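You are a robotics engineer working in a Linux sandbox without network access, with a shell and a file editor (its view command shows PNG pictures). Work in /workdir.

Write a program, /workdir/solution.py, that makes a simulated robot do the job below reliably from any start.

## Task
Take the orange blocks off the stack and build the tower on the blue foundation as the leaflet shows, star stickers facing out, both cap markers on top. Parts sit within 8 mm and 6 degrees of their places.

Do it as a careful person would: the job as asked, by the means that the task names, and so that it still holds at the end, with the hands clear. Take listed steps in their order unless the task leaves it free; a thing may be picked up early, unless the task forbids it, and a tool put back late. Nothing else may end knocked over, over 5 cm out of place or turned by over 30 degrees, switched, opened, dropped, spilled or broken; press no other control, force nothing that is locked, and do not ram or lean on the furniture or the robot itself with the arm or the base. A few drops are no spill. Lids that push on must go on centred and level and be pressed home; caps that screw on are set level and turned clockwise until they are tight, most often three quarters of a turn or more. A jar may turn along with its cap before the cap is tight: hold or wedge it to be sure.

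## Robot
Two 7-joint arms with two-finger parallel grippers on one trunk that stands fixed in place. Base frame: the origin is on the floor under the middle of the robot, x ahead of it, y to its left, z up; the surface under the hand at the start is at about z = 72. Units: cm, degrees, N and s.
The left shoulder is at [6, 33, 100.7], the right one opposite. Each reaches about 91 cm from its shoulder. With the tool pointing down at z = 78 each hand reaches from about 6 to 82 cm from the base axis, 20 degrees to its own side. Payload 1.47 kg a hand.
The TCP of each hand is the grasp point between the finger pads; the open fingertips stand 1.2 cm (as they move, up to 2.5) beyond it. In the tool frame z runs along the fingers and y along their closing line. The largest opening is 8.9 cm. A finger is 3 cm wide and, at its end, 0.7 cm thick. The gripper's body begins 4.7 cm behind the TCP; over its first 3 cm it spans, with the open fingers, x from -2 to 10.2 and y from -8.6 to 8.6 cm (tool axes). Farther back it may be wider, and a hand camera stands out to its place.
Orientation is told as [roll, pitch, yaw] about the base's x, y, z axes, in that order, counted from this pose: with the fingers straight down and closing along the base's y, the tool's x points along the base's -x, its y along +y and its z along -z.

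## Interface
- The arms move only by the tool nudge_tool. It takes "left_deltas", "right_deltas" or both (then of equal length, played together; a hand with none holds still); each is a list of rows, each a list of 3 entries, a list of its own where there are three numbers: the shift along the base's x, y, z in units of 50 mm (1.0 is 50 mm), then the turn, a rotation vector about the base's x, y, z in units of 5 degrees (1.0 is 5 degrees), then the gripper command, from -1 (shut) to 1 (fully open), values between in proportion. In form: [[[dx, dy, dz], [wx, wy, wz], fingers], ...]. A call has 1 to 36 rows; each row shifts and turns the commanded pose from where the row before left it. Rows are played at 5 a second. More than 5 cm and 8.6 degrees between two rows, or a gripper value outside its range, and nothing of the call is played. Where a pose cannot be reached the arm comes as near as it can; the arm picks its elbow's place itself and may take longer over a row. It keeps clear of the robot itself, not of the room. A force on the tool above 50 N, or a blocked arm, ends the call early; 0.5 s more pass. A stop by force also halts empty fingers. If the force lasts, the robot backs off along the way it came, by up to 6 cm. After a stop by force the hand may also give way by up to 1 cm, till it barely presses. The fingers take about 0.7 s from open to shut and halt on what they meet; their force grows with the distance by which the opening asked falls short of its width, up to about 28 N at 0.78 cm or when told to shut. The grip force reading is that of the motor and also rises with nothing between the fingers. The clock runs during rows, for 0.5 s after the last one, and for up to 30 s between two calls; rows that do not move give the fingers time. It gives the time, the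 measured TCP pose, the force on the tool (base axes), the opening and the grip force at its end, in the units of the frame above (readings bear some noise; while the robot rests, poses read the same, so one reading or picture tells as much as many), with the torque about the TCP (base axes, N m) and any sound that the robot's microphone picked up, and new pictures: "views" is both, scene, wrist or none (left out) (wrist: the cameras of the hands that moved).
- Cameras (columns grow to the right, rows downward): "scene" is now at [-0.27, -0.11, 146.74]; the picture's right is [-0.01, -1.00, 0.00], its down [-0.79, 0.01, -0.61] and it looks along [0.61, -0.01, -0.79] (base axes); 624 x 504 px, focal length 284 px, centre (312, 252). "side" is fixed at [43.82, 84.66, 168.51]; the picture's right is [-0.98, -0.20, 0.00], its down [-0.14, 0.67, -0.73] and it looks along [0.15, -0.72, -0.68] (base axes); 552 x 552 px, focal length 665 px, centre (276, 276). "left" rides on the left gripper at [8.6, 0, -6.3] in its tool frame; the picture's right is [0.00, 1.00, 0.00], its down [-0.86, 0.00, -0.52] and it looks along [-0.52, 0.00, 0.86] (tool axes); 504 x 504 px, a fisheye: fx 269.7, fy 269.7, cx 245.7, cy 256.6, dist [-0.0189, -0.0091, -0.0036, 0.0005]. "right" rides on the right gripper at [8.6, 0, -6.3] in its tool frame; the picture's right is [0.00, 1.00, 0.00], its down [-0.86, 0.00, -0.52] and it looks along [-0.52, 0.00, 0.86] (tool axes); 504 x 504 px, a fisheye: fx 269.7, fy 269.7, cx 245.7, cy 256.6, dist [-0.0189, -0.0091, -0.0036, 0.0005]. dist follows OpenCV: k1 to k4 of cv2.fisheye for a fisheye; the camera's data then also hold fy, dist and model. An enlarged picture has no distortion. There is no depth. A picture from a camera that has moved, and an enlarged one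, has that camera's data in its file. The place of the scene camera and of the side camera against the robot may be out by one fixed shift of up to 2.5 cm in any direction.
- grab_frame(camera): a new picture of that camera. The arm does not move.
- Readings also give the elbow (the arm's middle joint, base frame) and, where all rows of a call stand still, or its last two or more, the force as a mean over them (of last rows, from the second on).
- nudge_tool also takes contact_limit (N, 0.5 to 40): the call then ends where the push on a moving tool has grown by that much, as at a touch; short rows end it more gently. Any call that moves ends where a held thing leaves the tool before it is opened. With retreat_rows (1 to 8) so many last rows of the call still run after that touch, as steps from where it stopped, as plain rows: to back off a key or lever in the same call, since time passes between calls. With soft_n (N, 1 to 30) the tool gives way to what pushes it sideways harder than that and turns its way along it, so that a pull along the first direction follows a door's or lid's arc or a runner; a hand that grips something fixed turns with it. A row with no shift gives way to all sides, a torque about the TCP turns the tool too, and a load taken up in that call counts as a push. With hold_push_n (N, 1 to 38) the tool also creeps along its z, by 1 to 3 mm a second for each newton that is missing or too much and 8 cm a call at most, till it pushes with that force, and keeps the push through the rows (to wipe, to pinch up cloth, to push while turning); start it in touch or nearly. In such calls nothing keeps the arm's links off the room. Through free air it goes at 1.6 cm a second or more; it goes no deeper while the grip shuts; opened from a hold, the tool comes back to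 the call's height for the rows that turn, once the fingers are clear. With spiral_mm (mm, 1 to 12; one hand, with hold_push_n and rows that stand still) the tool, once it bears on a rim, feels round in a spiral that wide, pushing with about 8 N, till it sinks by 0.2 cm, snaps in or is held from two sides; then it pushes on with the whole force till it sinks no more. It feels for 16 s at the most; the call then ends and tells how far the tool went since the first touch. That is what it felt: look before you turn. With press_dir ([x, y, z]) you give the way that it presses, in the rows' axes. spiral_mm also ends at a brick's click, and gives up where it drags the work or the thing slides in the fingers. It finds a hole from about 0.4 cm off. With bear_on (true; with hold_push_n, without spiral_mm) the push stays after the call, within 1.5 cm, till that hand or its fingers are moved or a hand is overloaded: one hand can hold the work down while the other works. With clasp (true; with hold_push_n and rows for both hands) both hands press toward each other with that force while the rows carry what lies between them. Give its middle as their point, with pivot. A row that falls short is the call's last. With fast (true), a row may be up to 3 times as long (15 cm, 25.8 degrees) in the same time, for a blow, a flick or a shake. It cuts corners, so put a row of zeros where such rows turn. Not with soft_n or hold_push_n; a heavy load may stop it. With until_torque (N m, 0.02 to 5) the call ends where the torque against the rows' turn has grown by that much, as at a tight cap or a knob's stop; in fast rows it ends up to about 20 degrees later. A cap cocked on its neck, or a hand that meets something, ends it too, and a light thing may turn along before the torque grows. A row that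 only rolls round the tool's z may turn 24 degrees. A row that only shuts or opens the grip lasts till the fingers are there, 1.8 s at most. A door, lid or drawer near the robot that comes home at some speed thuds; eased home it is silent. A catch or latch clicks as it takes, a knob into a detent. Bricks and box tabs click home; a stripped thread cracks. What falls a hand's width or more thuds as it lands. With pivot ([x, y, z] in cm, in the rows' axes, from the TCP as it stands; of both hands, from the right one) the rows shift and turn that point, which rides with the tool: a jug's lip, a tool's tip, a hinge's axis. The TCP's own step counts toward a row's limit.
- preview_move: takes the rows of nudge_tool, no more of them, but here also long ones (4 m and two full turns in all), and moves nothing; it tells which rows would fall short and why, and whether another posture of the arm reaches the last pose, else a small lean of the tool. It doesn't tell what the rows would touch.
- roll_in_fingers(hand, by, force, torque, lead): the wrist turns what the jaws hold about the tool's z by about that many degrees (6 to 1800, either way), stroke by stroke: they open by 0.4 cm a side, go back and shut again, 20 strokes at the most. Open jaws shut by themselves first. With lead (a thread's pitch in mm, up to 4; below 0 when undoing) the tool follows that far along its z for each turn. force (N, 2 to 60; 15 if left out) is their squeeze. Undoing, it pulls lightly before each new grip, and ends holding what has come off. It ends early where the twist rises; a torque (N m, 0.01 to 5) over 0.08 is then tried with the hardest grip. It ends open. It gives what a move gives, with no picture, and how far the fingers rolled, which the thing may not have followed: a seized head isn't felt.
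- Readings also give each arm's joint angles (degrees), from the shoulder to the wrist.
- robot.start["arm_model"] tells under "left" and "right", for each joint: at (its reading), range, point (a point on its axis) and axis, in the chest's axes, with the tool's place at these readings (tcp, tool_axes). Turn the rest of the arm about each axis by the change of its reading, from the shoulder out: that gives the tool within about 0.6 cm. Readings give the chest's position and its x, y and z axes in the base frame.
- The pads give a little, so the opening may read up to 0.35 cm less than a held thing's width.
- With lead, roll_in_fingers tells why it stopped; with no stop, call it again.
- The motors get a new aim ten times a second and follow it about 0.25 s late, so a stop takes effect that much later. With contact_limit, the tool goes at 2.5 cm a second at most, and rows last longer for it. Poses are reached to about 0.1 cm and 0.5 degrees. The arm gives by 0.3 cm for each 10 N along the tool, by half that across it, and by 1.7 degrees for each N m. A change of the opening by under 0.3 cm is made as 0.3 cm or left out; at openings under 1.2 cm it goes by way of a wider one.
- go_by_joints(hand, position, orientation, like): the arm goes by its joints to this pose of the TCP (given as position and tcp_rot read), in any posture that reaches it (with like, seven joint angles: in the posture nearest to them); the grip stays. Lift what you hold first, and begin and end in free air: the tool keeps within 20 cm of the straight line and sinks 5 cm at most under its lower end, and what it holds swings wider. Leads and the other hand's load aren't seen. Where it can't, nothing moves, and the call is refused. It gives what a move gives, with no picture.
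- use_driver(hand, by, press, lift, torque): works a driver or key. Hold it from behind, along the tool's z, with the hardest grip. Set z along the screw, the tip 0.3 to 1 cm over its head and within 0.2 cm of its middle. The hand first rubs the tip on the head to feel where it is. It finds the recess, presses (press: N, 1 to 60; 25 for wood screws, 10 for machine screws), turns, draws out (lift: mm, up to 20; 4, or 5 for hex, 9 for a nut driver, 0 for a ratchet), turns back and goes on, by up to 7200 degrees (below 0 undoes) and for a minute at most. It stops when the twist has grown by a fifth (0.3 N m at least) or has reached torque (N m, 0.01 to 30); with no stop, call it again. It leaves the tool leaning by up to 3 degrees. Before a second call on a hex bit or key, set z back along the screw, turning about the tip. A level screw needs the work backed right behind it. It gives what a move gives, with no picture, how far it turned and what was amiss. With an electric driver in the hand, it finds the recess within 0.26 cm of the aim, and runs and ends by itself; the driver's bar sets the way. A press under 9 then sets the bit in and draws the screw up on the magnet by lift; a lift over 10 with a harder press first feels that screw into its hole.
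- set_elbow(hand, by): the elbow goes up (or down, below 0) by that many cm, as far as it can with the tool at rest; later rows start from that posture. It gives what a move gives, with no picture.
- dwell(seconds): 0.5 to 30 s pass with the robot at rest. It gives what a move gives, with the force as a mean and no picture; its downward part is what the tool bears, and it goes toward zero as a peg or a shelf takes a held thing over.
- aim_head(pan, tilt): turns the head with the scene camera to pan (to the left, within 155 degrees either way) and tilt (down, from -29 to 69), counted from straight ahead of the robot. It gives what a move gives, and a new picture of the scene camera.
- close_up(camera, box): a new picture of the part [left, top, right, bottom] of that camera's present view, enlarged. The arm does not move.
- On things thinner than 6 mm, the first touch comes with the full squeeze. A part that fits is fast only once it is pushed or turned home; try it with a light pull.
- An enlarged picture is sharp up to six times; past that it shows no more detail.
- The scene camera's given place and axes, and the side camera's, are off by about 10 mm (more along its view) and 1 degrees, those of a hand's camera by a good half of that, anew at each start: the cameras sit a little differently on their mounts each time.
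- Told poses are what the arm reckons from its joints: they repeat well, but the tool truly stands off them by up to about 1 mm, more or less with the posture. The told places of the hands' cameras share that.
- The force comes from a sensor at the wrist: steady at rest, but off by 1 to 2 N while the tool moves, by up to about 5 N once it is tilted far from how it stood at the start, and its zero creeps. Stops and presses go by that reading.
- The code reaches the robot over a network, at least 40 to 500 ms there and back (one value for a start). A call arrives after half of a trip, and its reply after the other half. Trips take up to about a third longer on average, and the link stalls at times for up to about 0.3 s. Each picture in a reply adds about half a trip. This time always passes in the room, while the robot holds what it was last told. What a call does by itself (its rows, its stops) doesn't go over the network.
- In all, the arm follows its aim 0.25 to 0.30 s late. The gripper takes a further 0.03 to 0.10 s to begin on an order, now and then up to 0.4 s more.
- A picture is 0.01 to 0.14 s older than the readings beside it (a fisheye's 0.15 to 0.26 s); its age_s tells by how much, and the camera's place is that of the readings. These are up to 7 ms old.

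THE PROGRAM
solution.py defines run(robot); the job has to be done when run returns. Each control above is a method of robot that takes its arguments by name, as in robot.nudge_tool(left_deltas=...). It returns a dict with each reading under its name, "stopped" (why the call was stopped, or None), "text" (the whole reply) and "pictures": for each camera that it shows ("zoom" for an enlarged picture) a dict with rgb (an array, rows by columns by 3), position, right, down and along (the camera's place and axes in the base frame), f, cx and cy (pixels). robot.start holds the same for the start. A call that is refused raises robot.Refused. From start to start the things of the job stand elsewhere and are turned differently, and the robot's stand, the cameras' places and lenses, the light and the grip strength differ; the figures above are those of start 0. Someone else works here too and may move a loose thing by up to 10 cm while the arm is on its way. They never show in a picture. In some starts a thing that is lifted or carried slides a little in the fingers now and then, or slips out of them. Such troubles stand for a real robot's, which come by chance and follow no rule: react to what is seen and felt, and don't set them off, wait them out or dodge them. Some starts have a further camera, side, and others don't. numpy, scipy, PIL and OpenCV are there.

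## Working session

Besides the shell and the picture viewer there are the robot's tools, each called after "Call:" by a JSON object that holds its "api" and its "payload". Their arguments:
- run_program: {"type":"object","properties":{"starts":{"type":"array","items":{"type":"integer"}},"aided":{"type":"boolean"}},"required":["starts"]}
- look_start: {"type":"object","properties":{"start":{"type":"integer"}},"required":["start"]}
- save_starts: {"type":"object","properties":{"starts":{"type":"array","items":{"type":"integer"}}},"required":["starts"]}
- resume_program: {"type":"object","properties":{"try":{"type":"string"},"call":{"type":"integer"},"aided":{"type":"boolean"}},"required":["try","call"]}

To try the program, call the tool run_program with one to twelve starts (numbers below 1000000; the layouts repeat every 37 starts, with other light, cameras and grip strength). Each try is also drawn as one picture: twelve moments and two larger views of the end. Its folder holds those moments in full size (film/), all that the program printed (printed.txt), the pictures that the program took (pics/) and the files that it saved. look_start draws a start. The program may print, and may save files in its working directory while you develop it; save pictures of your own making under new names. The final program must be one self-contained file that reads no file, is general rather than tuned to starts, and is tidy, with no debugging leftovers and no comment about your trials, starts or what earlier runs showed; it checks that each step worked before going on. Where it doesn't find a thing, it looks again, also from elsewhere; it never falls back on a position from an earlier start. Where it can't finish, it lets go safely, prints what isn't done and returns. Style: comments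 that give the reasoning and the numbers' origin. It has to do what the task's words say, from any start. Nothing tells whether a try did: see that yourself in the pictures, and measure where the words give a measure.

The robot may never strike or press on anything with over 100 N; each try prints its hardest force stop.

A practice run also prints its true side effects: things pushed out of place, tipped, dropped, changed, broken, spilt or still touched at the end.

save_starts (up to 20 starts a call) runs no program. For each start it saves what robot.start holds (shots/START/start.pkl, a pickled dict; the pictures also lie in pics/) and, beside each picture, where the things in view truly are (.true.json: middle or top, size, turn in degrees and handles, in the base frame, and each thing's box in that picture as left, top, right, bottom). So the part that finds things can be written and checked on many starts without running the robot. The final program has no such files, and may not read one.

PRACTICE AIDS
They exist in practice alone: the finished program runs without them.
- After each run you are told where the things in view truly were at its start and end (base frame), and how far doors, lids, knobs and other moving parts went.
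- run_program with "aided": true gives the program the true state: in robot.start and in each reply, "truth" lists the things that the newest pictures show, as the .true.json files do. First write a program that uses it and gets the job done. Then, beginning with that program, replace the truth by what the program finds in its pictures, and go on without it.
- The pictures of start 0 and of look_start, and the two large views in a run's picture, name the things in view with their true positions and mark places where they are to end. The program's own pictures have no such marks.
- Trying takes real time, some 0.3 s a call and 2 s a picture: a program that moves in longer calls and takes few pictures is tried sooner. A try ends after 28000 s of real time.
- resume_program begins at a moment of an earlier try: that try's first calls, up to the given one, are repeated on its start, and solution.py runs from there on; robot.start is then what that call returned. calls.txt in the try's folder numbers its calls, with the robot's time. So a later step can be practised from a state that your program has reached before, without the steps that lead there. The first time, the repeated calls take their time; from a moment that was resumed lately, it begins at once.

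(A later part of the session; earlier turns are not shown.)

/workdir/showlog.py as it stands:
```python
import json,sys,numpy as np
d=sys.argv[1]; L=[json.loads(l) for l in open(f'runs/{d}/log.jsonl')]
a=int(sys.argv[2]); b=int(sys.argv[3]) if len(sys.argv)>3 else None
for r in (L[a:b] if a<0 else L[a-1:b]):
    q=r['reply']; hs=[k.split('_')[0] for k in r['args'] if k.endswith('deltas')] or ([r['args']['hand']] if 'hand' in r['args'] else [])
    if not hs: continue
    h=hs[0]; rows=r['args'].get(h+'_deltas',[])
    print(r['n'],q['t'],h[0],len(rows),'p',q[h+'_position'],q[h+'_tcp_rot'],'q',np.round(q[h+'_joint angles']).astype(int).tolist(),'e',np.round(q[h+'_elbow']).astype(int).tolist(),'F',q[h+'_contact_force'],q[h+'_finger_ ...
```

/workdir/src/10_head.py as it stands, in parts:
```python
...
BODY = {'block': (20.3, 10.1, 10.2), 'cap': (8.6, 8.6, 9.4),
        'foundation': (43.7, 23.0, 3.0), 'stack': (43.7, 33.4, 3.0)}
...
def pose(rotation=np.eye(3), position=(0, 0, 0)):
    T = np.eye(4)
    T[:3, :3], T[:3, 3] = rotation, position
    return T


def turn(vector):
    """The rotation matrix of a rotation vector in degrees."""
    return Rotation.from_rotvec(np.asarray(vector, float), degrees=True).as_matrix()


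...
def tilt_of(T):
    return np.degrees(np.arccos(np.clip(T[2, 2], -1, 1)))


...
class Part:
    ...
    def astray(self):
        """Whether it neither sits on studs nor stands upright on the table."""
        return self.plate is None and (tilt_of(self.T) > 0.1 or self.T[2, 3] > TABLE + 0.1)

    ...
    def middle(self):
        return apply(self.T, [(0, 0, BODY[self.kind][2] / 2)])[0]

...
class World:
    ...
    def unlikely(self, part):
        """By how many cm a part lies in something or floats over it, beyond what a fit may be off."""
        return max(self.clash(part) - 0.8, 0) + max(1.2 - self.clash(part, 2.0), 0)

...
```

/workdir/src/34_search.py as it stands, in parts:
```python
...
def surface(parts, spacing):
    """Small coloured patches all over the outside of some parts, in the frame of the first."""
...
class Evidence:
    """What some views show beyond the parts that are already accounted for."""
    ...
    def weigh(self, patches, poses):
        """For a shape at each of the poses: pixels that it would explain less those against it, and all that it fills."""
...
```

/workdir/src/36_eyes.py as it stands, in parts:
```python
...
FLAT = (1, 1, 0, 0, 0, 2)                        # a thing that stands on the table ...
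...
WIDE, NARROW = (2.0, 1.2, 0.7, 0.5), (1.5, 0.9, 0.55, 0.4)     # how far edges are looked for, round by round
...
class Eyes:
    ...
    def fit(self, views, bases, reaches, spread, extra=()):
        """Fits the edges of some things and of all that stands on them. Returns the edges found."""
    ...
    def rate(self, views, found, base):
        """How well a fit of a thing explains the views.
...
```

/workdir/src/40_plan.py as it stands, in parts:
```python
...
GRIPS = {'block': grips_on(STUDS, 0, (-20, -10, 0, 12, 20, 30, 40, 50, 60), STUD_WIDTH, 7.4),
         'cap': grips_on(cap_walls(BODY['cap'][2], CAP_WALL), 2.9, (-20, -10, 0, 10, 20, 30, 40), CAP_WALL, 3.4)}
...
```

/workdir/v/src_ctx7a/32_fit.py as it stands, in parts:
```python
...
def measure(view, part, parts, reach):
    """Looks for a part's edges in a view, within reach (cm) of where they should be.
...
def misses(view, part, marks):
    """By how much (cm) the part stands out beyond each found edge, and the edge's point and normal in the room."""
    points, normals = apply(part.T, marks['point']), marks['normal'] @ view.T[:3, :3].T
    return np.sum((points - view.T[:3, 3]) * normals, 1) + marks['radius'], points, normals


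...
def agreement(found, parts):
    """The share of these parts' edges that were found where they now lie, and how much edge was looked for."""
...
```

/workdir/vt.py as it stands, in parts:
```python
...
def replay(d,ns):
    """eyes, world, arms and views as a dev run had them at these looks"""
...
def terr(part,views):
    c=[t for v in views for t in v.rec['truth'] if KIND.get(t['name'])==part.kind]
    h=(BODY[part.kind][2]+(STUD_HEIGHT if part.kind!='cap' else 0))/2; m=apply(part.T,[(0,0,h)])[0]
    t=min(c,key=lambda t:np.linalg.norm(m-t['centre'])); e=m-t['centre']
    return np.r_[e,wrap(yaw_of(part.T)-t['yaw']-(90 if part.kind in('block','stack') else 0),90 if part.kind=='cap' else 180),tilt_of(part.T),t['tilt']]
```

```bash
cd /workdir && for s in 102 108 109; do echo "=== $s"; grep -n -E "SABO|Looking|next|astray|Stopping|nowhere|verdict|refused|FAILED" runs/018_start$s/out.txt | cut -c1-190 | head -48; done
```

```text
=== 102
3:t=42 call 22 next: left block [51.7 32.9 85.2] lean 40 w 5.3 tip 0 -> step 2, block 4 3.1s
9:t=106 call 40 next: left block [72.1 33.9 85.2] lean 12 w 5.3 tip 0 -> step 2, block 3 0.6s
15:t=143 call 57 next: left block [51.1 43.1 85.2] lean 0 w 5.3 tip 0 -> step 2, block 2 0.4s
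21:t=181 call 74 next: left block [71.6 44.1 85.2] lean 0 w 5.3 tip 0 -> step 2, block 1 0.3s
29:t=259 call 115 next: right block [51.7 32.7 75. ] lean 30 w 5.3 tip 0 -> step 3, block 2 1.8s
35:t=303 call 131 next: left block [72.2 33.7 75. ] lean 0 w 5.3 tip 0 -> step 3, block 1 0.4s
43:t=390 call 173 next: left block [51.3 43.1 75. ] lean 50 w 5.3 tip 0 -> step 4, block 2 2.0s
49:t=441 call 191 next: left block [71.6 44.2 75. ] lean 0 w 5.3 tip 0 -> step 4, block 1 0.2s
51:SABOTAGE block at [67.  33.9 89.5] share 0.20
52:Looking again, as sabotage.
55:       block [65.5 33.8 77.5] err -0.01 -0.07 -0.03 yaw -0.3 tilt 0/0 on None astray [-0.  0.  4.]
56:t=504 call 225 next: left block [65.5 33.8 77.5] lean 0 w 5.3 tip 0 -> step 4, block 1 0.1s
64:t=604 call 265 next: left block* [52.2 22.5 75. ] lean 0 w 5.3 tip 0 -> step 5, back starred block 0.8s
70:t=658 call 283 next: left block* [72.9 23.5 75. ] lean 40 w 5.3 tip 0 -> step 5, front starred block 0.4s
78:t=734 call 323 next: right cap [ 44.  -40.2  72. ] lean 0 w 0.8 tip 0 -> step 6, back cap 0.6s
80:Looking again, as the grip on a cap failed.
83:t=804 call 355 next: right cap [ 40.1 -48.5  72. ] lean 0 w 0.8 tip 0 -> step 6, back cap 0.5s
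85:SABOTAGE cap at [ 43.7 -37.2  87.5] share 0.28
86:Looking again, as sabotage.
89:       cap [ 38.4 -42.3  76.5] err -0.15 0.02 0.19 yaw 18.1 tilt 90/90 on None astray [ 66. -74. -75.]
90:t=886 call 389 next: left cap [ 38.4 -42.3  76.5] lean 40 w 0.8 tip 0.0 -> ('rest', array([ 33.6, -42. ,  72. ]), 0) 0.7s
91:   refused go_by_joints it found no way there; nothing moved
92:   refused go_by_joints it found no way there; nothing moved
93:   refused go_by_joints it found no way there; nothing moved
94:Looking again, as the left arm cannot change its posture.
97:       cap [ 38.4 -42.2  76.7] err -0.18 0.19 0.41 yaw 18.4 tilt 90/90 on None astray [ 68. -72. -77.]
98:t=952 call 414 next: left cap [ 38.4 -42.2  76.7] lean -25 w 0.8 tip 0.0 -> ('rest', array([ 33.6, -36.9,  72. ]), 0) 0.7s
99:   refused go_by_joints it found no way there; nothing moved
100:Looking again, as the left arm cannot change its posture.
103:       cap [ 38.4 -42.3  76.5] err -0.15 0.02 0.22 yaw 18.1 tilt 90/90 on None astray [ 66. -74. -75.]
104:t=1012 call 439 next: left cap [ 38.4 -42.3  76.5] lean 40 w 0.8 tip 0.0 -> ('rest', array([ 33.5, -42. ,  72. ]), 0) 0.8s
105:   refused go_by_joints it found no way there; nothing moved
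106:   refused go_by_joints it found no way there; nothing moved
107:   refused go_by_joints it found no way there; nothing moved
108:Looking again, as the left arm cannot change its posture.
111:       cap [ 38.4 -42.1  76.7] err -0.19 0.23 0.48 yaw 18.3 tilt 89/90 BIG on None astray [ 68. -72. -77.]
112:t=1080 call 464 next: left cap [ 38.4 -42.1  76.7] lean -40 w 0.8 tip 0.0 -> ('rest', array([ 33.5, -41.9,  72. ]), 0) 0.8s
113:   refused go_by_joints it found no way there; nothing moved
114:   refused go_by_joints it found no way there; nothing moved
115:   refused go_by_joints it found no way there; nothing moved
116:Looking again, as the left arm cannot change its posture.
119:       cap [ 38.4 -42.3  76.5] err -0.13 0.03 0.21 yaw 18.1 tilt 90/90 on None astray [ 67. -74. -75.]
120:t=1143 call 489 next: left cap [ 38.4 -42.3  76.5] lean -25 w 0.8 tip 0.0 -> ('rest', array([ 33.6, -37. ,  72. ]), 0) 0.7s
121:   refused go_by_joints it found no way there; nothing moved
122:Looking again, as the left arm cannot change its posture.
125:       cap [ 38.3 -42.2  76.6] err -0.23 0.15 0.35 yaw 18.5 tilt 89/90 on None astray [ 67. -72. -76.]
126:t=1210 call 514 next: left cap [ 38.3 -42.2  76.6] lean 40 w 0.8 tip 0.0 -> ('rest', array([ 33.5, -41.9,  72. ]), 0) 0.7s
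127:   refused go_by_joints it found no way there; nothing moved
=== 108
3:t=43 call 22 next: right block [44.5 22.  85.2] lean 0 w 5.3 tip 0 -> step 2, block 1 2.9s
9:t=105 call 39 next: left block [64.4 25.4 85.2] lean 0 w 5.3 tip 0 -> step 2, block 2 0.5s
15:t=148 call 57 next: left block [42.2 32.3 85.2] lean 0 w 5.3 tip 0 -> step 2, block 3 0.7s
17:SABOTAGE block at [39.9 14.1 90.3] share 0.36
18:Looking again, as sabotage.
21:       block [41.6 11.8 98. ] err 0.05 -0.11 -2.32 yaw 0.8 tilt 179/1 BIG on None astray [ 22. 178.  -1.]
22:t=213 call 92 next: left block [41.6 11.8 98. ] lean 0 w 4.300000000000001 tip 0.0 -> ('rest', array([ 34.8, -40.7,  77. ]), 90) 0.5s
25:Looking again, as the grip on a block failed.
28:       block [41.5 11.8 98. ] err 0.01 -0.11 -2.31 yaw 0.4 tilt 179/1 BIG on None astray [ 23. 177.  -1.]
29:t=301 call 123 next: right block [41.5 11.8 98. ] lean 0 w 4.300000000000001 tip 0.0 -> ('rest', array([ 39.8, -45.6,  77. ]), 90) 0.4s
32:Looking again, as the grip on a block failed.
35:       block [41.5 11.8 98. ] err 0.02 -0.12 -2.31 yaw 0.8 tilt 179/1 BIG on None astray [ 22. 178.  -1.]
36:t=373 call 154 next: left block [41.5 11.8 98. ] lean 0 w 4.300000000000001 tip 0.0 -> ('rest', array([ 34.8, -40.6,  77. ]), 90) 0.5s
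39:Looking again, as the grip on a block failed.
42:       block [41.5 11.8 98. ] err 0.02 -0.12 -2.32 yaw 0.4 tilt 179/1 BIG on None astray [ 23. 177.  -1.]
43:t=450 call 185 next: left block [41.5 11.8 98. ] lean 20 w 4.300000000000001 tip 0.0 -> ('rest', array([ 34.8, -40.6,  77. ]), 90) 0.4s
46:Looking again, as the grip on a block failed.
49:       block [41.6 11.8 98. ] err 0.05 -0.12 -2.32 yaw 0.6 tilt 179/1 BIG on None astray [ 22. 178.  -1.]
50:t=528 call 216 next: left block [41.6 11.8 98. ] lean 0 w 4.300000000000001 tip 0.0 -> ('rest', array([ 34.8, -40.7,  77. ]), 90) 0.4s
53:Looking again, as the grip on a block failed.
56:       block [41.5 11.8 98. ] err 0.03 -0.09 -2.31 yaw 0.1 tilt 179/1 BIG on None astray [ 23. 177.  -1.]
57:t=610 call 247 next: right block [41.5 11.8 98. ] lean 20 w 4.300000000000001 tip 0.0 -> ('rest', array([ 39.8, -45.6,  77. ]), 90) 0.7s
60:Looking again, as the grip on a block failed.
63:       block [41.7 12.  98.1] err 0.12 -0.12 -2.30 yaw 0.5 tilt 179/1 BIG on None astray [ 23. 178.  -1.]
64:t=683 call 278 next: left block [41.7 12.  98.1] lean 40 w 4.300000000000001 tip 0.0 -> ('rest', array([ 34.8, -40.6,  77. ]), 90) 0.5s
67:Looking again, as the grip on a block failed.
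70:       block [41.7 12.1 98. ] err 0.03 -0.05 -2.33 yaw -0.0 tilt 179/1 BIG on None astray [ 23. 177.  -2.]
71:t=768 call 309 next: left block [41.7 12.1 98. ] lean 20 w 4.300000000000001 tip 0.0 -> ('rest', array([ 34.8, -40.6,  77. ]), 90) 0.6s
74:Looking again, as the grip on a block failed.
77:       block [41.8 11.8 98. ] err 0.11 -0.06 -2.32 yaw 0.3 tilt 179/1 BIG on None astray [ 23. 178.  -1.]
78:t=842 call 340 next: left block [41.8 11.8 98. ] lean 50 w 4.300000000000001 tip 0.0 -> ('rest', array([ 34.8, -40.7,  77. ]), 90) 0.6s
81:Looking again, as the grip on a block failed.
84:       block [42.3 13.  98.1] err 0.06 -0.13 -2.27 yaw 0.3 tilt 178/1 BIG on None astray [ 15. 178.  -2.]
85:t=926 call 371 next: right block [42.3 13.  98.1] lean 0 w 4.300000000000001 tip 0.0 -> ('rest', array([ 39.8, -45.6,  77. ]), 90) 0.7s
88:Looking again, as the grip on a block failed.
91:       block [42.3 12.9 98. ] err 0.01 -0.15 -2.36 yaw 0.2 tilt 179/1 BIG on None astray [ 15. 179.  -1.]
92:t=995 call 402 next: left block [42.3 12.9 98. ] lean 0 w 4.300000000000001 tip 0.0 -> ('rest', array([ 34.8, -40.6,  77. ]), 90) 0.5s
95:Looking again, as the grip on a block failed.
98:       block [42.3 13.  98.1] err 0.07 -0.14 -2.28 yaw 0.3 tilt 178/1 BIG on None astray [ 15. 178.  -2.]
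99:t=1074 call 433 next: left block [42.3 13.  98.1] lean -20 w 4.300000000000001 tip 0.0 -> ('rest', array([ 34.8, -40.6,  77. ]), 90) 0.6s
102:Looking again, as the grip on a block failed.
105:       block [42.4 12.8 98. ] err 0.07 -0.11 -2.36 yaw 0.4 tilt 179/1 BIG on None astray [ 15. 179.  -1.]
106:t=1153 call 464 next: left block [42.4 12.8 98. ] lean 40 w 4.300000000000001 tip 0.0 -> ('rest', array([ 34.8, -40.6,  77. ]), 90) 0.7s
109:Looking again, as the grip on a block failed.
112:       block [42.4 12.7 98.1] err 0.12 -0.06 -2.28 yaw 0.5 tilt 178/1 BIG on None astray [ 15. 178.  -2.]
113:t=1230 call 495 next: right block [42.4 12.7 98.1] lean 40 w 4.300000000000001 tip 0.0 -> ('rest', array([ 39.8, -45.6,  77. ]), 90) 0.7s
116:Looking again, as the grip on a block failed.
119:       block [42.5 13.  98. ] err 0.02 -0.16 -2.34 yaw 0.4 tilt 179/1 BIG on None astray [ 14. 179.  -1.]
=== 109
3:t=40 call 22 next: left block [50.9 36.1 85.2] lean 0 w 5.3 tip 0 -> step 2, block 1 3.6s
5:SABOTAGE block at [41.8 17.8 90.3] share 0.54
6:Looking again, as sabotage.
9:       block [35.1 19.9 79.9] err -0.04 0.22 0.08 yaw 90.0 tilt 90/90 on None astray [ 75. -52. -28.]
10:t=125 call 56 next: left block [35.1 19.9 79.9] lean 20 w 5.3 tip 0.0 -> ('rest', array([ 35.2, -21.8,  72. ]), 0) 14.2s
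14:t=231 call 91 next: right block [ 35.2 -20.5  72. ] lean 0 w 5.3 tip 0 -> step 2, block 4 2.6s
20:t=286 call 107 next: left block [71.3 35.1 85.2] lean 0 w 5.3 tip 0 -> step 2, block 3 0.7s
26:t=329 call 125 next: left block [51.4 46.5 85.2] lean 0 w 5.3 tip 0 -> step 2, block 2 0.5s
32:t=366 call 142 next: left block [71.8 45.4 85.2] lean 0 w 5.3 tip 0 -> step 2, block 1 0.3s
40:t=444 call 183 next: left block [71.4 34.9 75. ] lean 0 w 5.3 tip 0 -> step 3, block 2 2.0s
46:t=489 call 200 next: left block [50.9 36.  75. ] lean 0 w 5.3 tip 0 -> step 3, block 1 0.4s
54:t=566 call 239 next: left block [71.9 45.4 75. ] lean 20 w 5.3 tip 0 -> step 4, block 2 1.9s
60:t=618 call 257 next: left block [51.3 46.4 75. ] lean 0 w 5.3 tip 0 -> step 4, block 1 0.3s
68:t=694 call 297 next: left block* [50.4 26.  75. ] lean 0 w 5.3 tip 0 -> step 5, back starred block 0.9s
74:t=747 call 315 next: left block* [70.9 24.8 75. ] lean 12 w 5.3 tip 0 -> step 5, front starred block 0.5s
82:t=820 call 353 next: right cap [ 56.5 -30.2  72. ] lean 0 w 0.8 tip 0 -> step 6, front cap 0.7s
88:t=861 call 369 next: right cap [ 38.7 -35.6  72. ] lean 0 w 0.8 tip 0 -> step 6, back cap 0.1s
90:SABOTAGE cap at [ 43.7 -18.6  98.1] share 0.47
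91:Looking again, as sabotage.
94:       cap [ 22.6 -40.1  81.6] err 0.04 0.14 0.20 yaw -0.1 tilt 178/180 on None astray [-58. 169.   1.]
95:t=926 call 404 next: left cap [ 22.6 -40.1  81.6] lean 20 w 1.05 tip 0.0 -> ('rest', array([ 21.6, -31.1,  76.3]), 90) 7.3s
96:Looking again, as the left arm fell short by 12.8 cm and 0 degrees.
99:       cap [ 22.6 -40.   81.6] err -0.10 0.16 0.25 yaw -0.5 tilt 179/180 on None astray [-58. 170.   1.]
100:t=1001 call 430 next: right cap [ 22.6 -40.   81.6] lean 35 w 1.05 tip 0.0 -> ('rest', array([ 36.6, -36. ,  76.3]), 90) 9.0s
102:Looking again, as the grip on a cap failed.
105:       cap [ 22.9 -40.   81.5] err 0.05 0.14 0.12 yaw 0.4 tilt 178/180 on None astray [-59. 169.   1.]
106:t=1083 call 462 next: left cap [ 22.9 -40.   81.5] lean 50 w 1.05 tip 0.0 -> ('rest', array([ 26.8, -31. ,  76.3]), 90) 7.6s
107:Looking again, as the left arm fell short by 24.6 cm and 0 degrees.
110:       cap [ 22.8 -39.9  81.7] err -0.10 0.17 0.29 yaw 0.0 tilt 179/180 on None astray [-59. 170.   1.]
111:t=1160 call 488 next: left cap [ 22.8 -39.9  81.7] lean 35 w 1.05 tip 0.0 -> ('rest', array([ 26.7, -35.9,  76.3]), 90) 7.3s
112:   refused go_by_joints it found no way there; nothing moved
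113:   refused go_by_joints it found no way there; nothing moved
114:   refused go_by_joints it found no way there; nothing moved
115:Looking again, as the left arm cannot change its posture.
118:       cap [ 22.8 -39.9  81.6] err 0.05 0.17 0.20 yaw 0.2 tilt 178/180 on None astray [-58. 168.   1.]
119:t=1227 call 513 next: left cap [ 22.8 -39.9  81.6] lean 50 w 1.05 tip 0.0 -> ('rest', array([ 26.8, -21. ,  76.3]), 90) 7.5s
120:   refused go_by_joints it found no way there; nothing moved
121:   refused go_by_joints it found no way there; nothing moved
122:   refused go_by_joints it found no way there; nothing moved
123:Looking again, as the left arm cannot change its posture.
126:       cap [ 22.8 -39.9  81.7] err -0.11 0.17 0.25 yaw 0.3 tilt 179/180 on None astray [-59. 170.   1.]
127:t=1297 call 538 next: left cap [ 22.8 -39.9  81.7] lean 20 w 1.05 tip 0.0 -> ('rest', array([26.7, 24.1, 76.3]), 90) 7.3s
128:Looking again, as the left arm was stopped: stopped in row 7 (left hand): the arm was blocked (arm near the other arm); the commanded pose is now the measured one.
131:       cap [ 22.8 -40.   81.6] err 0.06 0.16 0.21 yaw 0.7 tilt 178/180 on None astray [-59. 168.   1.]
132:t=1369 call 564 next: left cap [ 22.8 -40.   81.6] lean 35 w 1.05 tip 0.0 -> ('rest', array([ 21.8, -31. ,  76.3]), 90) 8.0s
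133:Looking again, as the left arm fell short by 19.1 cm and 0 degrees.
134:   refused go_by_joints it found no way there; nothing moved
137:       cap [ 22.7 -39.9  81.7] err -0.12 0.17 0.25 yaw 0.1 tilt 179/180 on None astray [-59. 170.   1.]
```

```bash
cd /workdir && cat vt.py offplan.py | head -170; ls
```

```text
"""offline vision test helpers"""
import os,glob,pickle,sys,time,types
for f in sorted(glob.glob('/workdir/src/*.py')):
    if f.split('/')[-1]<'50': exec(compile(open(f).read(),f,'exec'))
from looks import load
KIND={'practice block':'block','starred practice block':'block','cap marker':'cap','foundation plate':'foundation','stack plate':'stack','leaflet':'leaflet'}
def true_pose(t,like=None):
    k=KIND[t['name']]; yaw=t['yaw']+(90 if k in('block','stack','leaflet') else 0)
    if like is not None: yaw=yaw_of(like)+wrap(yaw-yaw_of(like),90 if k=='cap' else 180)
    return upright(t['centre'][0],t['centre'][1],t['centre'][2]-t['size'][2]/2,yaw)
START=pickle.load(open('/workdir/shots/0/start.pkl','rb'))
REACH={h:Reach(START,h) for h in HANDS}
def fake_arms(r):
    A={}
    for h in HANDS:
        d=r.get('arms',{}).get(h) or (dict(T=r['T'],gap=r['gap'],angles=None,held=None,load=None) if h==r['hand'] else dict(T=upright(0,0,300),gap=8.9,angles=None,held=None,load=None))
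        if d['angles'] is None: d['angles']=np.array([0,-60,0,170,0,0,0.])
        A[h]=types.SimpleNamespace(hand=h,reach=REACH[h],**d)
    return A[r['hand']],A[HANDS[r['hand']=='left']]
def view_of(r,cams):
    h=r['hand']
    if h not in cams: cams[h]=Camera(r['p'])
    v=View(r['p'],cams[h],*fake_arms(r)); v.rec=r; v.hand=h; return v
PAL=np.array([(128,128,128),(255,160,0),(0,80,255),(160,0,255),(255,0,0),(0,0,0),(255,255,150),(0,90,0)],np.uint8)
def save(ims,cols,name='v/m.png'):
    ims=list(ims)
    while len(ims)%cols: ims.append(ims[0]*0)
    cv2.imwrite('/workdir/'+name,np.vstack([np.hstack(ims[i:i+cols]) for i in range(0,len(ims),cols)])[...,::-1])
def true_world(recs):
    w=World(); seen={}
    for r in recs:
        for t in r['truth']: seen[(t['name'],tuple(t['centre']))]=t
    for t in seen.values():
        k=KIND[t['name']]; q=Part(k,true_pose(t,np.eye(4)),t['name'].startswith('star')); w.parts.append(q)
        if k in('foundation','stack'): setattr(w,k,q)
        if k in('foundation','stack'): q.T[2,3]=72
        q.true=q.T.copy()
    return w
def draw(v,found,S=1,gamma=.7):
    im=cv2.resize(np.uint8(255*(v.rgb/255)**gamma),None,fx=S,fy=S,interpolation=cv2.INTER_CUBIC)
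    for view,part,m in found:
        if view is v:
            miss=misses(v,part,m)[0]/m['pixel_size']
            for k,e in zip(m,miss):
                c=(255,0,255) if k['trust']==0 else (255,0,0) if abs(e)>1.5 else (0,255,255) if k['alike'] else (0,255,0)
                cv2.circle(im,tuple(np.int32(((k['pixel']+.5)*S-.5)*16)),12*S//1,c,-1,cv2.LINE_AA,4)
    return im
def err(A,B):
    E=inverse(B)@A; return np.r_[E[:3,3],turn_vector(E[:3,:3])]
np.set_printoptions(precision=2,suppress=True,linewidth=170)
def rec_world(r):
    """the world as the aided run knew it at this look, corrected by the look's truth; the held part at its true place"""
    w=World()
    for k,T,s in r['parts']:
        q=Part(k,T.copy(),s); w.parts.append(q)
        if k in('foundation','stack'): setattr(w,k,q)
    for h,a in r.get('arms',{}).items():
        if a['load'] is not None: w.parts[a['load']].T=a['T']@a['held']; w.held=w.parts[a['load']]
    for q in w.parts:
        c=[t for t in r['truth'] if KIND[t['name']]==q.kind and t['tilt']<2 and np.linalg.norm(true_pose(t)[:3,3]-q.T[:3,3])<2.5]
        if c: q.T=true_pose(c[0],q.T)
        if q.kind in('foundation','stack'): q.T[2,3]=72
        q.true=q.T.copy(); q.known=bool(c)
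    return w
def cams_for(d):
    M=pickle.load(open('/workdir/v/'+os.environ.get('MOUNTS','mounts')+'.pkl','rb'))[d]; cams={}
    for n in (1,6):
        r=load(d,n); cams[r['hand']]=Camera(r['p']); cams[r['hand']].mount=M[r['hand']]
    return cams

class FakeEyes(Eyes):
    def __init__(s,w=None,cams=None):
        Eyes.__init__(s,None,w or World(),{}); s.cameras=cams if cams is not None else {}
def overlay(v,parts):
    im=np.uint8(255*(v.rgb/255)**.8).copy()
    for p in parts:
        if p.kind=='leaflet': continue
        for q in outline(v,p,parts)[1]: cv2.circle(im,tuple(np.int32(q*16)),14,(0,255,255) if not(p.kind in GRIPS and p.astray()) else (0,255,0),-1,cv2.LINE_AA,4)
    return im

def replay(d,ns):
    """eyes, world, arms and views as a dev run had them at these looks"""
    recs=[load(d,n) for n in ns]; r=recs[0]; w=World()
    for k,T,s in r['parts']:
        q=Part(k,T.copy(),s); w.parts.append(q)
        if k in('foundation','stack'): setattr(w,k,q)
    for q,p,h in zip(w.parts,r['plates'],r['handled']): q.plate=None if p is None else w.parts[p]; q.handled=h
    E=FakeEyes(w); E.calibrated=True
    if w.parts: w.note_walls()
    for q in recs:
        if q['hand'] not in E.cameras: E.cameras[q['hand']]=Camera(q['p']); E.cameras[q['hand']].mount=q['mounts'][q['hand']]
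    views=[view_of(q,E.cameras) for q in recs]
    E.arms={a.hand:a for a in fake_arms(r)}
    for a in E.arms.values(): a.load=None if a.load is None else w.parts[a.load]
    if len(views)==2: views[1].slack*=5
    return E,w,views
def terr(part,views):
    c=[t for v in views for t in v.rec['truth'] if KIND.get(t['name'])==part.kind]
    h=(BODY[part.kind][2]+(STUD_HEIGHT if part.kind!='cap' else 0))/2; m=apply(part.T,[(0,0,h)])[0]
    t=min(c,key=lambda t:np.linalg.norm(m-t['centre'])); e=m-t['centre']
    return np.r_[e,wrap(yaw_of(part.T)-t['yaw']-(90 if part.kind in('block','stack') else 0),90 if part.kind=='cap' else 180),tilt_of(part.T),t['tilt']]
import sys,time,pickle
for f in ('10_head.py','20_motion.py','22_joints.py','25_arm.py','40_plan.py'): exec(compile(open(f'/workdir/src/{f}').read(),f,'exec'))
from truth import layout
def world(i):
    L=layout(i); w=World()
    fx,fy,fa=L['found']; fa=wrap(fa+90,180)-90
    w.foundation=Part('foundation',upright(fx,fy,72,fa)); w.stack=Part('stack',upright(*L['stack'][:2],72,L['stack'][2]))
    w.parts=[w.foundation,w.stack]
    for x in (-1,1):
        for y in (-1,0,1):
            for l in (0,1)[:1+(y>=0)]:
                w.parts.append(Part('block',w.stack.T@upright(x*PITCH,y*PITCH,3+l*LAYER),y<0,w.stack))
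    for c in L['caps']: w.parts.append(Part('cap',upright(c[0],c[1],72,c[2])))
    if i==34: w.parts.append(Part('leaflet',upright(80.6,-54,72)))
    else: w.parts.append(Part('leaflet',upright(95,-75,72)))
    w.note_walls(); w.surveyed={p:p.T for p in (w.stack,w.foundation)}
    return w
def tag(c):
    return f" {c.hand[0].upper()}{c.grip['lean']:.0f}"+(f't{abs(c.spot.tip)}' if c.spot.tip else '')+('' if c.spot.slot else '>')
if __name__=='__main__':
  for i in [int(a) for a in sys.argv[1:]] or range(37):
    st=pickle.load(open(f'/workdir/shots/{i}/start.pkl','rb')); w=world(i); t0=time.time()
    P=Planner(w,{h:Reach(st,h) for h in HANDS}); out=''
    for n in range(30):
        c=P.next_carry()
        if c is None: break
        out+=tag(c); c.spot.receive(c.part)
    print(i,out,'' if all(s.part for s in P.slots) else 'FAIL',f'{time.time()-t0:.1f}s',flush=True)
build.sh
dev
exp
iksim.py
looks.py
mock0.py
mont.py
offfall.py
offplan.py
ortho.py
pics
reach.py
runs
sheet.py
shots
showlog.py
slips.py
solution.py
src
start0
sub.py
summ.py
t1.py
t10.py
t11.py
t12.py
t13.py
t14.py
t14b.py
t14c.py
t15.py
t2.py
t20.py
t21.py
t22.py
t23.py
t24.py
t25.py
t26.py
t27.py
t28.py
t3.py
t30.py
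t31.py
t32.py
t33.py
t34.py
t35.py
t36.py
t37.py
t38.py
t39.py
t3b.py
t4.py
t5.py
t6.py
t7.py
t8.py
t9.py
truth.py
v
vt.py
```

```bash
cd /workdir && cat t38.py; cat looks.py; grep -n "\] confirm cap\|\] review" runs/018_start109/out.txt | sed -n 8,20p; sed -n 20,26p runs/018_start108/out.txt; for s in 98 103 104 106 107; do echo "== $s"; grep -n -E "SABO|astray|nothing|Not done" runs/018_start$s/out.txt | cut -c1-150 | head -8; done
```

```text
from vt import *
ims=[]
for a in sys.argv[1:]:
    d,n=a.split(':'); N=len(glob.glob(f'runs/{d}/look*.pkl')); n=int(n) if n else N-9
    E,w,views=replay(d,range(n,min(n+10,N+1))); p=[p for p in w.parts if p.kind in GRIPS and p.astray()][0]
    ev=Evidence(views,[q for q in w.parts if q is not p]); 
    vis=[Evidence([v],[q for q in w.parts if q is not p]).weigh(surface([p],2),p.T[None])[1][0] for v in views]
    for k in np.argsort(vis)[::-1][:2]:
        v=views[k]; c=np.clip(np.int32(v.project(p.middle()[None])[0]),130,374); im=overlay(v,[p])
        ims.append(cv2.resize(im[c[1]-130:c[1]+130,c[0]-130:c[0]+130],(400,400),interpolation=cv2.INTER_CUBIC))
save(ims,4)
import pickle,glob,cv2,numpy as np,sys
def load(d,n):
    r=pickle.load(open(f'/workdir/runs/{d}/look{n:03d}.pkl','rb')); p=dict(r['p']); p['rgb']=cv2.imdecode(p['png'],1); r['p']=p; return r
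if __name__=='__main__':
    d=sys.argv[1]; cols=int(sys.argv[2]); ims=[]
    for n in map(int,sys.argv[3:]):
        r=load(d,n); im=r['p']['rgb'][...,::-1].copy(); cv2.putText(im,f"{n} {r['hand']} {r['where']}",(5,20),0,.6,(255,255,255),2); ims.append(im)
    while len(ims)%cols: ims.append(ims[0]*0)
    cv2.imwrite('v/m.png',np.vstack([np.hstack(ims[i:i+cols]) for i in range(0,len(ims),cols)]))
83:   [136] confirm cap ok err -0.12 0.09 0.00 yaw -0.2 tilt 0/0 0.78/53 grp 0.78 0.9s
87:   [140] confirm cap ok err -0.22 0.10 0.10 yaw 0.2 tilt 0/0 0.76/104 grp 0.76 0.7s
89:   [142] confirm cap ok err -0.08 0.12 0.00 yaw 0.6 tilt 0/0 0.61/80 grp 0.61 0.6s
92:   [152] review, missing [] 17.2s
97:   [162] review, missing [] 18.0s
101:   [164] confirm cap ok err -0.04 0.05 0.29 yaw -0.5 tilt 178/180 0.95/110 grp 0.95 0.6s
103:   [174] review, missing [] 17.6s
108:   [184] review, missing [] 16.6s
116:   [194] review, missing [] 18.0s
124:   [204] review, missing [] 18.1s
129:   [214] review, missing [] 18.7s
135:   [224] review, missing [] 19.7s
143:   [234] review, missing [] 20.6s
       foundation [ 48.6 -14.5  72. ] err -0.06 0.02 -0.05 yaw -0.4 tilt 0/0 on None  
       block [41.6 11.8 98. ] err 0.05 -0.11 -2.32 yaw 0.8 tilt 179/1 BIG on None astray [ 22. 178.  -1.]
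t=213 call 92 next: left block [41.6 11.8 98. ] lean 0 w 4.300000000000001 tip 0.0 -> ('rest', array([ 34.8, -40.7,  77. ]), 90) 0.5s
   [36] confirm block ok err 0.10 -0.24 -2.46 yaw 0.5 tilt 179/1 BIG 0.79/114 grp 0.79 1.2s
      touch 4.05 above goal; stopped in row 15 (left hand): the force on the tool changed
Looking again, as the grip on a block failed.
   [46] review, missing [] 18.7s
== 98
5:SABOTAGE block at [47.3 12.  92.5] share 0.28
9:       block [38.2 -5.4 77.1] err 0.04 -0.07 0.12 yaw 0.1 tilt 89/90 on None astray [77. 54. 55.]
36:       block [38.1 -5.4 77.1] err -0.03 -0.03 0.09 yaw 0.2 tilt 90/90 on None astray [78. 54. 55.]
51:       block [38.2 -5.4 77. ] err 0.03 -0.06 0.05 yaw 0.1 tilt 89/90 on None astray [77. 54. 55.]
58:next: nothing 0.5s
61:       block [38.1 -5.4 77.1] err -0.03 -0.04 0.08 yaw 0.2 tilt 90/90 on None astray [79. 54. 56.]
62:next: nothing 0.5s
63:Not done: step 4, block 2; step 5, back starred block; step 5, front starred block; step 6, back cap; step 6, front cap.
== 103
17:SABOTAGE block at [65.7 12.3 90.3] share 0.47
21:       block [65.2 14.6 76.9] err 0.02 -0.05 -0.00 yaw 6.0 tilt 59/58 on None astray [58.  9.  8.]
22:next: nothing 6.9s
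25:       block [65.2 14.6 77. ] err 0.03 -0.09 0.09 yaw 5.9 tilt 58/58 on None astray [58.  9.  8.]
26:next: nothing 6.3s
27:Not done: step 2, block 1; step 2, block 2; step 3, block 1; step 3, block 2; step 4, block 1; step 4, block 2; step 5, back starred block; step 5,
== 104
16:SABOTAGE block at [53.7 17.  96.4] share 0.48
20:       block [43.3  4.9 82.9] err -0.01 0.04 0.06 yaw -0.3 tilt 137/137 on None astray [  3. 166.  65.]
41:       block [43.3  4.9 82.9] err -0.01 0.04 0.04 yaw -0.2 tilt 137/137 on None astray [  3. 166.  65.]
56:       block [43.3  4.9 82.8] err -0.01 -0.00 -0.04 yaw -0.3 tilt 137/137 on None astray [  3. 166.  66.]
63:next: nothing 0.5s
66:       block [43.3  4.9 82.9] err -0.01 0.03 0.03 yaw -0.2 tilt 137/137 on None astray [  3. 166.  66.]
67:next: nothing 0.5s
68:Not done: step 4, block 2; step 5, back starred block; step 5, front starred block; step 6, back cap; step 6, front cap.
== 106
60:SABOTAGE block at [50.7  5.9 88.2] share 0.31
64:       block [48.2  5.6 77.2] err -0.09 0.23 0.14 yaw 0.1 tilt 89/88 on None astray [88. 17. 18.]
71:next: nothing 0.5s
74:       block [48.3  5.6 77.2] err -0.08 0.18 0.12 yaw -0.1 tilt 89/88 on None astray [88. 17. 17.]
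75:next: nothing 0.6s
76:Not done: step 5, front starred block; step 6, back cap; step 6, front cap.
== 107
17:SABOTAGE block at [66.3 13.3 90.3] share 0.18
21:       block [66.  15.3 98. ] err -0.02 -0.16 -2.39 yaw -0.3 tilt 180/0 BIG on None astray [-178.   27.    0.]
36:       block [66.  15.4 98. ] err -0.04 -0.10 -2.35 yaw -0.3 tilt 179/0 BIG on None astray [178. -27.  -1.]
43:next: nothing 0.5s
46:       block [66.  15.3 98. ] err -0.03 -0.15 -2.39 yaw -0.5 tilt 180/0 BIG on None astray [-178.   27.    0.]
47:next: nothing 0.5s
48:Not done: step 3, block 1; step 4, block 1; step 4, block 2; step 5, back starred block; step 5, front starred block; step 6, back cap; step 6, fro
```

```bash
cd /workdir && export OMP_NUM_THREADS=1 && python3 looks.py 018_start108 2 35 36 && cp v/m.png v/a.png && python3 looks.py 018_start109 2 163 164 && python3 -c "
import cv2,numpy as np
a=cv2.imread('v/a.png');b=cv2.imread('v/m.png');cv2.imwrite('v/m.png',np.vstack([a,b]))"
```

```text
(no output)
```

View /workdir/v/m.png

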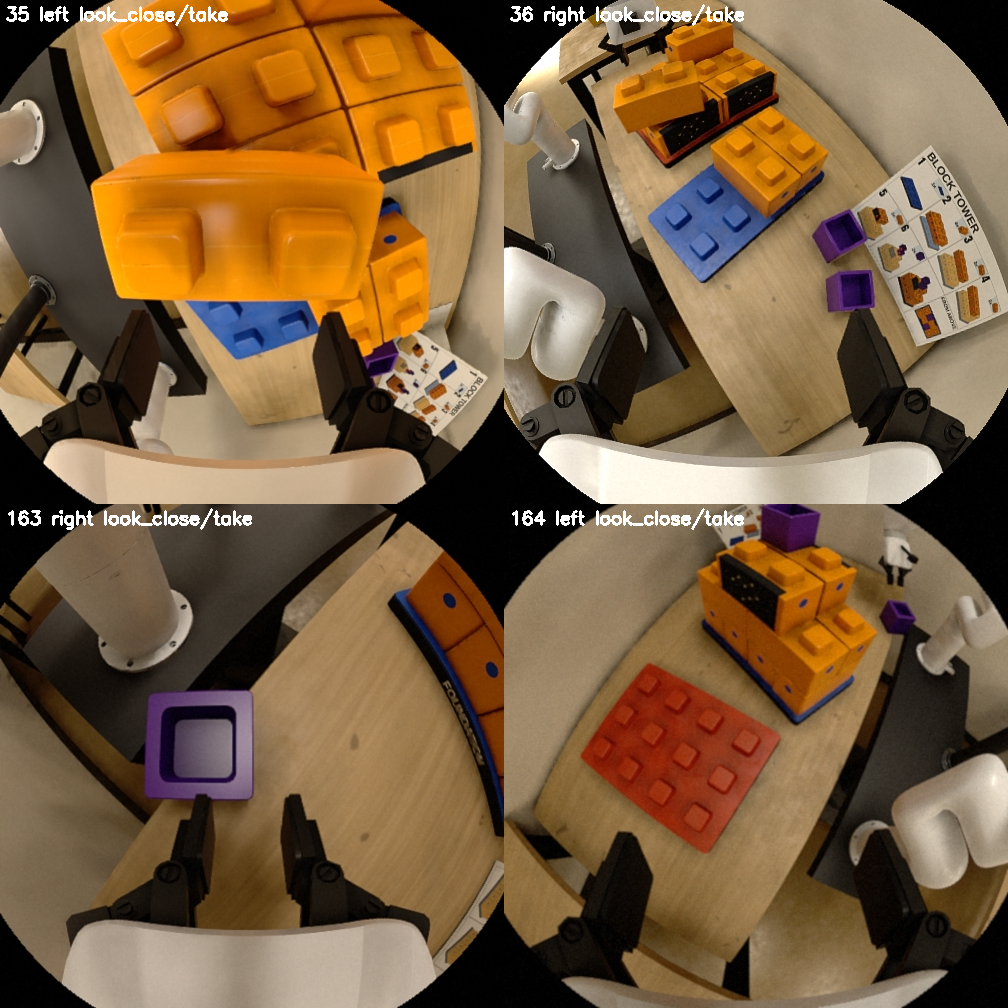

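```bash
cd /workdir && export OMP_NUM_THREADS=1 && python3 showlog.py 018_start109 434 442 | cut -c1-220; cat > t40.py <<'EOF'
"""rates of the attitudes of a stray: t40.py RUN:firstlook:count"""
from vt import *
for a in sys.argv[1:]:
    d,n,c=a.split(':'); n=int(n); c=int(c)
    E,w,views=replay(d,range(n,n+c)); p=[p for p in w.parts if p.kind in GRIPS and p.astray()][0]
    centre=np.array([0,0,BODY[p.kind][2]/2]); T0=p.T; print(a,p.kind,p.middle())
    for ang in (0,90,180,270):
        R=turn([ang,0,0]); p.T=T0@pose(R,centre-R@centre); old=[v.T for v in views]
        found=E.fit(views,[p],NARROW,FLAT)
        for v,o in zip(views,old): v.T=o
        others=[q for q in w.parts if q is not p]
        rest=[(view,part,measure(view,part,w.parts,NARROW[-1])) for view in views for part in others if part.kind!='leaflet']
        col=Evidence(views,others).weigh(surface([p],1.5),p.T[None])[0][0]/100
        tags={}
        for v,q,m in found:
            ok=abs(misses(v,q,m)[0])<0.12+m['pixel_size']
            for t in np.unique(m['tag']//10): s=m['tag']//10==t; tags[t]=tags.get(t,0)+np.array([(m['trust']*ok)[s].sum(),m['hoped'][s].sum()])
        print('  tilt %.0f'%tilt_of(p.T),'true',terr(p,views)[-1],'rate %.0f'%E.rate(views,found,p),'own %.2f/%.0f'%agreement(found,[p]),'rest %.2f/%.0f'%agreement(rest,w.parts),'col %.0f'%col,'unl %.1f'%w.unlikely(p),{int(k):v.round().tolist() for k,v in tags.items()})
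EOF
python3 t40.py 018_start108:37:10 018_start108:35:2; grep -n "review" runs/018_start107/out.txt | head -3
```

```text
435 1040.9 r 22 p [25.98, -38.36, 82.53] [2.1, 36.0, -51.2] q [11, -11, -42, 154, 9, 68, -162] e [5, -37, 130] F [-0.7, -0.5, 0.3] 3.43 []
436 1042.3 r 2 p [26.04, -38.43, 82.6] [1.7, 35.8, -51.5] q [11, -11, -42, 154, 8, 68, -161] e [5, -37, 130] F [-0.8, -0.3, 2.5] 1.56 []
437 1043.6 r 2 p [26.03, -38.43, 82.59] [2.3, 35.9, -51.1] q [11, -11, -42, 154, 9, 68, -162] e [5, -37, 130] F [-0.7, -0.3, 0.5] 3.35 []
438 1045.7 r 7 p [27.68, -40.86, 86.71] [2.4, 35.9, -51.1] q [10, -13, -42, 146, 7, 76, -161] e [4, -37, 130] F [-0.1, -0.5, 0.4] 3.35 []
439 1049.1 r 13 p [27.7, -40.86, 123.98] [2.3, 35.9, -51.1] q [13, -16, -37, 86, 14, 137, -141] e [2, -37, 130] F [-0.6, -0.2, 0.1] 3.35 []
440 1051.3 r 0 p [34.06, -43.97, 126.03] [-0.1, 44.8, -120.2] q [-57, -23, -1, 101, 45, 118, -101] e [2, -28, 130] F [-0.3, -0.5, 0.2] 3.35 []
441 1052.5 l 0 p [30.01, 52.1, 124.03] [0.5, 35.3, 150.3] q [-68, -30, 0, 107, 36, 106, -89] e [2, 24, 129] F [-0.3, 0.4, 0.1] 8.89 []
018_start108:37:10 block [41.69 11.58 92.79]
  tilt 179 true 1.0 rate 2195 own 0.83/454 rest 0.84/4199 col 169 unl 0.0 {0: [303.0, 336.0], 4: [68.0, 114.0], 1: [5.0, 5.0]}
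  tilt 90 true 1.0 rate 2090 own 0.72/377 rest 0.84/4176 col 148 unl 0.0 {0: [250.0, 281.0], 1: [19.0, 56.0], 4: [1.0, 41.0]}
  tilt 1 true 1.0 rate 2199 own 0.89/356 rest 0.84/4197 col 192 unl 0.0 {0: [292.0, 324.0], 1: [25.0, 32.0]}
  tilt 90 true 1.0 rate 2146 own 0.76/419 rest 0.84/4189 col 166 unl 0.0 {0: [307.0, 342.0], 1: [4.0, 15.0], 4: [5.0, 62.0]}
018_start108:35:2 block [41.63 11.7  92.93]
  tilt 179 true 1.0 rate 413 own 0.80/115 rest 0.84/678 col 68 unl 0.0 {0: [76.0, 84.0], 4: [15.0, 29.0], 1: [2.0, 2.0]}
  tilt 90 true 1.0 rate 405 own 0.75/95 rest 0.84/676 col 73 unl 0.0 {0: [66.0, 76.0], 1: [4.0, 10.0], 4: [2.0, 9.0]}
  tilt 1 true 1.0 rate 415 own 0.89/85 rest 0.84/675 col 74 unl 0.0 {0: [70.0, 76.0], 1: [5.0, 9.0]}
  tilt 91 true 1.0 rate 394 own 0.72/94 rest 0.84/674 col 67 unl 0.0 {0: [67.0, 76.0], 1: [0.0, 4.0], 4: [0.0, 14.0]}
1:   [10] review, missing [] 10.0s
19:   [34] review, missing [] 23.7s
34:   [56] review, missing [] 9.8s
```

```bash
cd /workdir && export OMP_NUM_THREADS=1 && cp -r src v/src_ctx8a && for s in 104 109 102 98 103 106 100 99 101 105; do grep -n -B3 "astray" runs/018_start$s/out.txt | grep -E "review|astray" | head -6 | cut -c1-110 | sed "s/^/$s /"; done; ls runs/015_start68 | tail -4
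```

```text
104 18-   [40] review, missing [] 23.7s
104 20:       block [43.3  4.9 82.9] err -0.01 0.04 0.06 yaw -0.3 tilt 137/137 on None astray [  3. 166.  65.]
104 39-   [68] review, missing [] 11.4s
104 41:       block [43.3  4.9 82.9] err -0.01 0.04 0.04 yaw -0.2 tilt 137/137 on None astray [  3. 166.  65.]
104 54-   [90] review, missing [] 11.3s
104 56:       block [43.3  4.9 82.8] err -0.01 -0.00 -0.04 yaw -0.3 tilt 137/137 on None astray [  3. 166.  66.]
109 7-   [22] review, missing [] 22.1s
109 9:       block [35.1 19.9 79.9] err -0.04 0.22 0.08 yaw 90.0 tilt 90/90 on None astray [ 75. -52. -28.]
109 92-   [152] review, missing [] 17.2s
109 94:       cap [ 22.6 -40.1  81.6] err 0.04 0.14 0.20 yaw -0.1 tilt 178/180 on None astray [-58. 169.   1.]
109 97-   [162] review, missing [] 18.0s
109 99:       cap [ 22.6 -40.   81.6] err -0.10 0.16 0.25 yaw -0.5 tilt 179/180 on None astray [-58. 170.   1.]
102 53-   [84] review, missing [] 20.8s
102 55:       block [65.5 33.8 77.5] err -0.01 -0.07 -0.03 yaw -0.3 tilt 0/0 on None astray [-0.  0.  4.]
102 87-   [146] review, missing [] 18.1s
102 89:       cap [ 38.4 -42.3  76.5] err -0.15 0.02 0.19 yaw 18.1 tilt 90/90 on None astray [ 66. -74. -75.]
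102 95-   [156] review, missing [] 16.5s
102 97:       cap [ 38.4 -42.2  76.7] err -0.18 0.19 0.41 yaw 18.4 tilt 90/90 on None astray [ 68. -72. -77.]
98 7-   [22] review, missing [] 19.7s
98 9:       block [38.2 -5.4 77.1] err 0.04 -0.07 0.12 yaw 0.1 tilt 89/90 on None astray [77. 54. 55.]
98 34-   [56] review, missing [] 10.5s
98 36:       block [38.1 -5.4 77.1] err -0.03 -0.03 0.09 yaw 0.2 tilt 90/90 on None astray [78. 54. 55.]
98 49-   [78] review, missing [] 11.4s
98 51:       block [38.2 -5.4 77. ] err 0.03 -0.06 0.05 yaw 0.1 tilt 89/90 on None astray [77. 54. 55.]
103 19-   [34] review, missing [] 23.1s
103 21:       block [65.2 14.6 76.9] err 0.02 -0.05 -0.00 yaw 6.0 tilt 59/58 on None astray [58.  9.  8.]
103 23-   [44] review, missing [] 11.4s
103 25:       block [65.2 14.6 77. ] err 0.03 -0.09 0.09 yaw 5.9 tilt 58/58 on None astray [58.  9.  8.]
106 62-   [100] review, missing [] 24.5s
106 64:       block [48.2  5.6 77.2] err -0.09 0.23 0.14 yaw 0.1 tilt 89/88 on None astray [88. 17. 18.]
106 72-   [116] review, missing [] 11.3s
106 74:       block [48.3  5.6 77.2] err -0.08 0.18 0.12 yaw -0.1 tilt 89/88 on None astray [88. 17. 17.]
100 7-   [22] review, missing [] 22.2s
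100 9:       block [59.8 18.8 77.1] err 0.08 0.10 0.07 yaw -0.3 tilt 89/88 on None astray [  -1.  125. -127.]
99 53-   [84] review, missing [] 20.9s
99 55:       block [63.9 59.4 77.2] err -0.06 -0.01 0.17 yaw -13.3 tilt 90/90 on None astray [ -14.  121. -121.]
101 61-   [100] review, missing [] 24.6s
101 63:       block [55.7 17.3 84.2] err -0.16 0.10 0.30 yaw 24.8 tilt 82/81 on None astray [-49.  72.  63.]
101 67-   [112] review, missing [] 24.6s
101 69:       block [57.7 30.3 77.7] err -0.14 0.19 0.18 yaw -2.1 tilt 27/28 on None astray [ 24. -18.  87.]
101 88-   [146] review, missing [] 18.5s
101 90:       cap [ 51.7 -29.2  76.7] err -0.00 0.10 0.31 yaw 17.9 tilt 91/90 on None astray [ 73.  68. -71.]
105 19-   [34] review, missing [] 23.7s
105 21:       block [42.3 18.  77. ] err 0.11 -0.05 0.05 yaw 0.5 tilt 90/90 on None astray [ -13.  120. -121.]
105 25-   [46] review, missing [] 19.0s
105 27:       block [75.4 19.3 73.6] err 0.08 -0.05 0.08 yaw 0.6 tilt 18/18 on None astray [  0. -28. 177.]
out.txt
pics
printed.txt
solution.py
```

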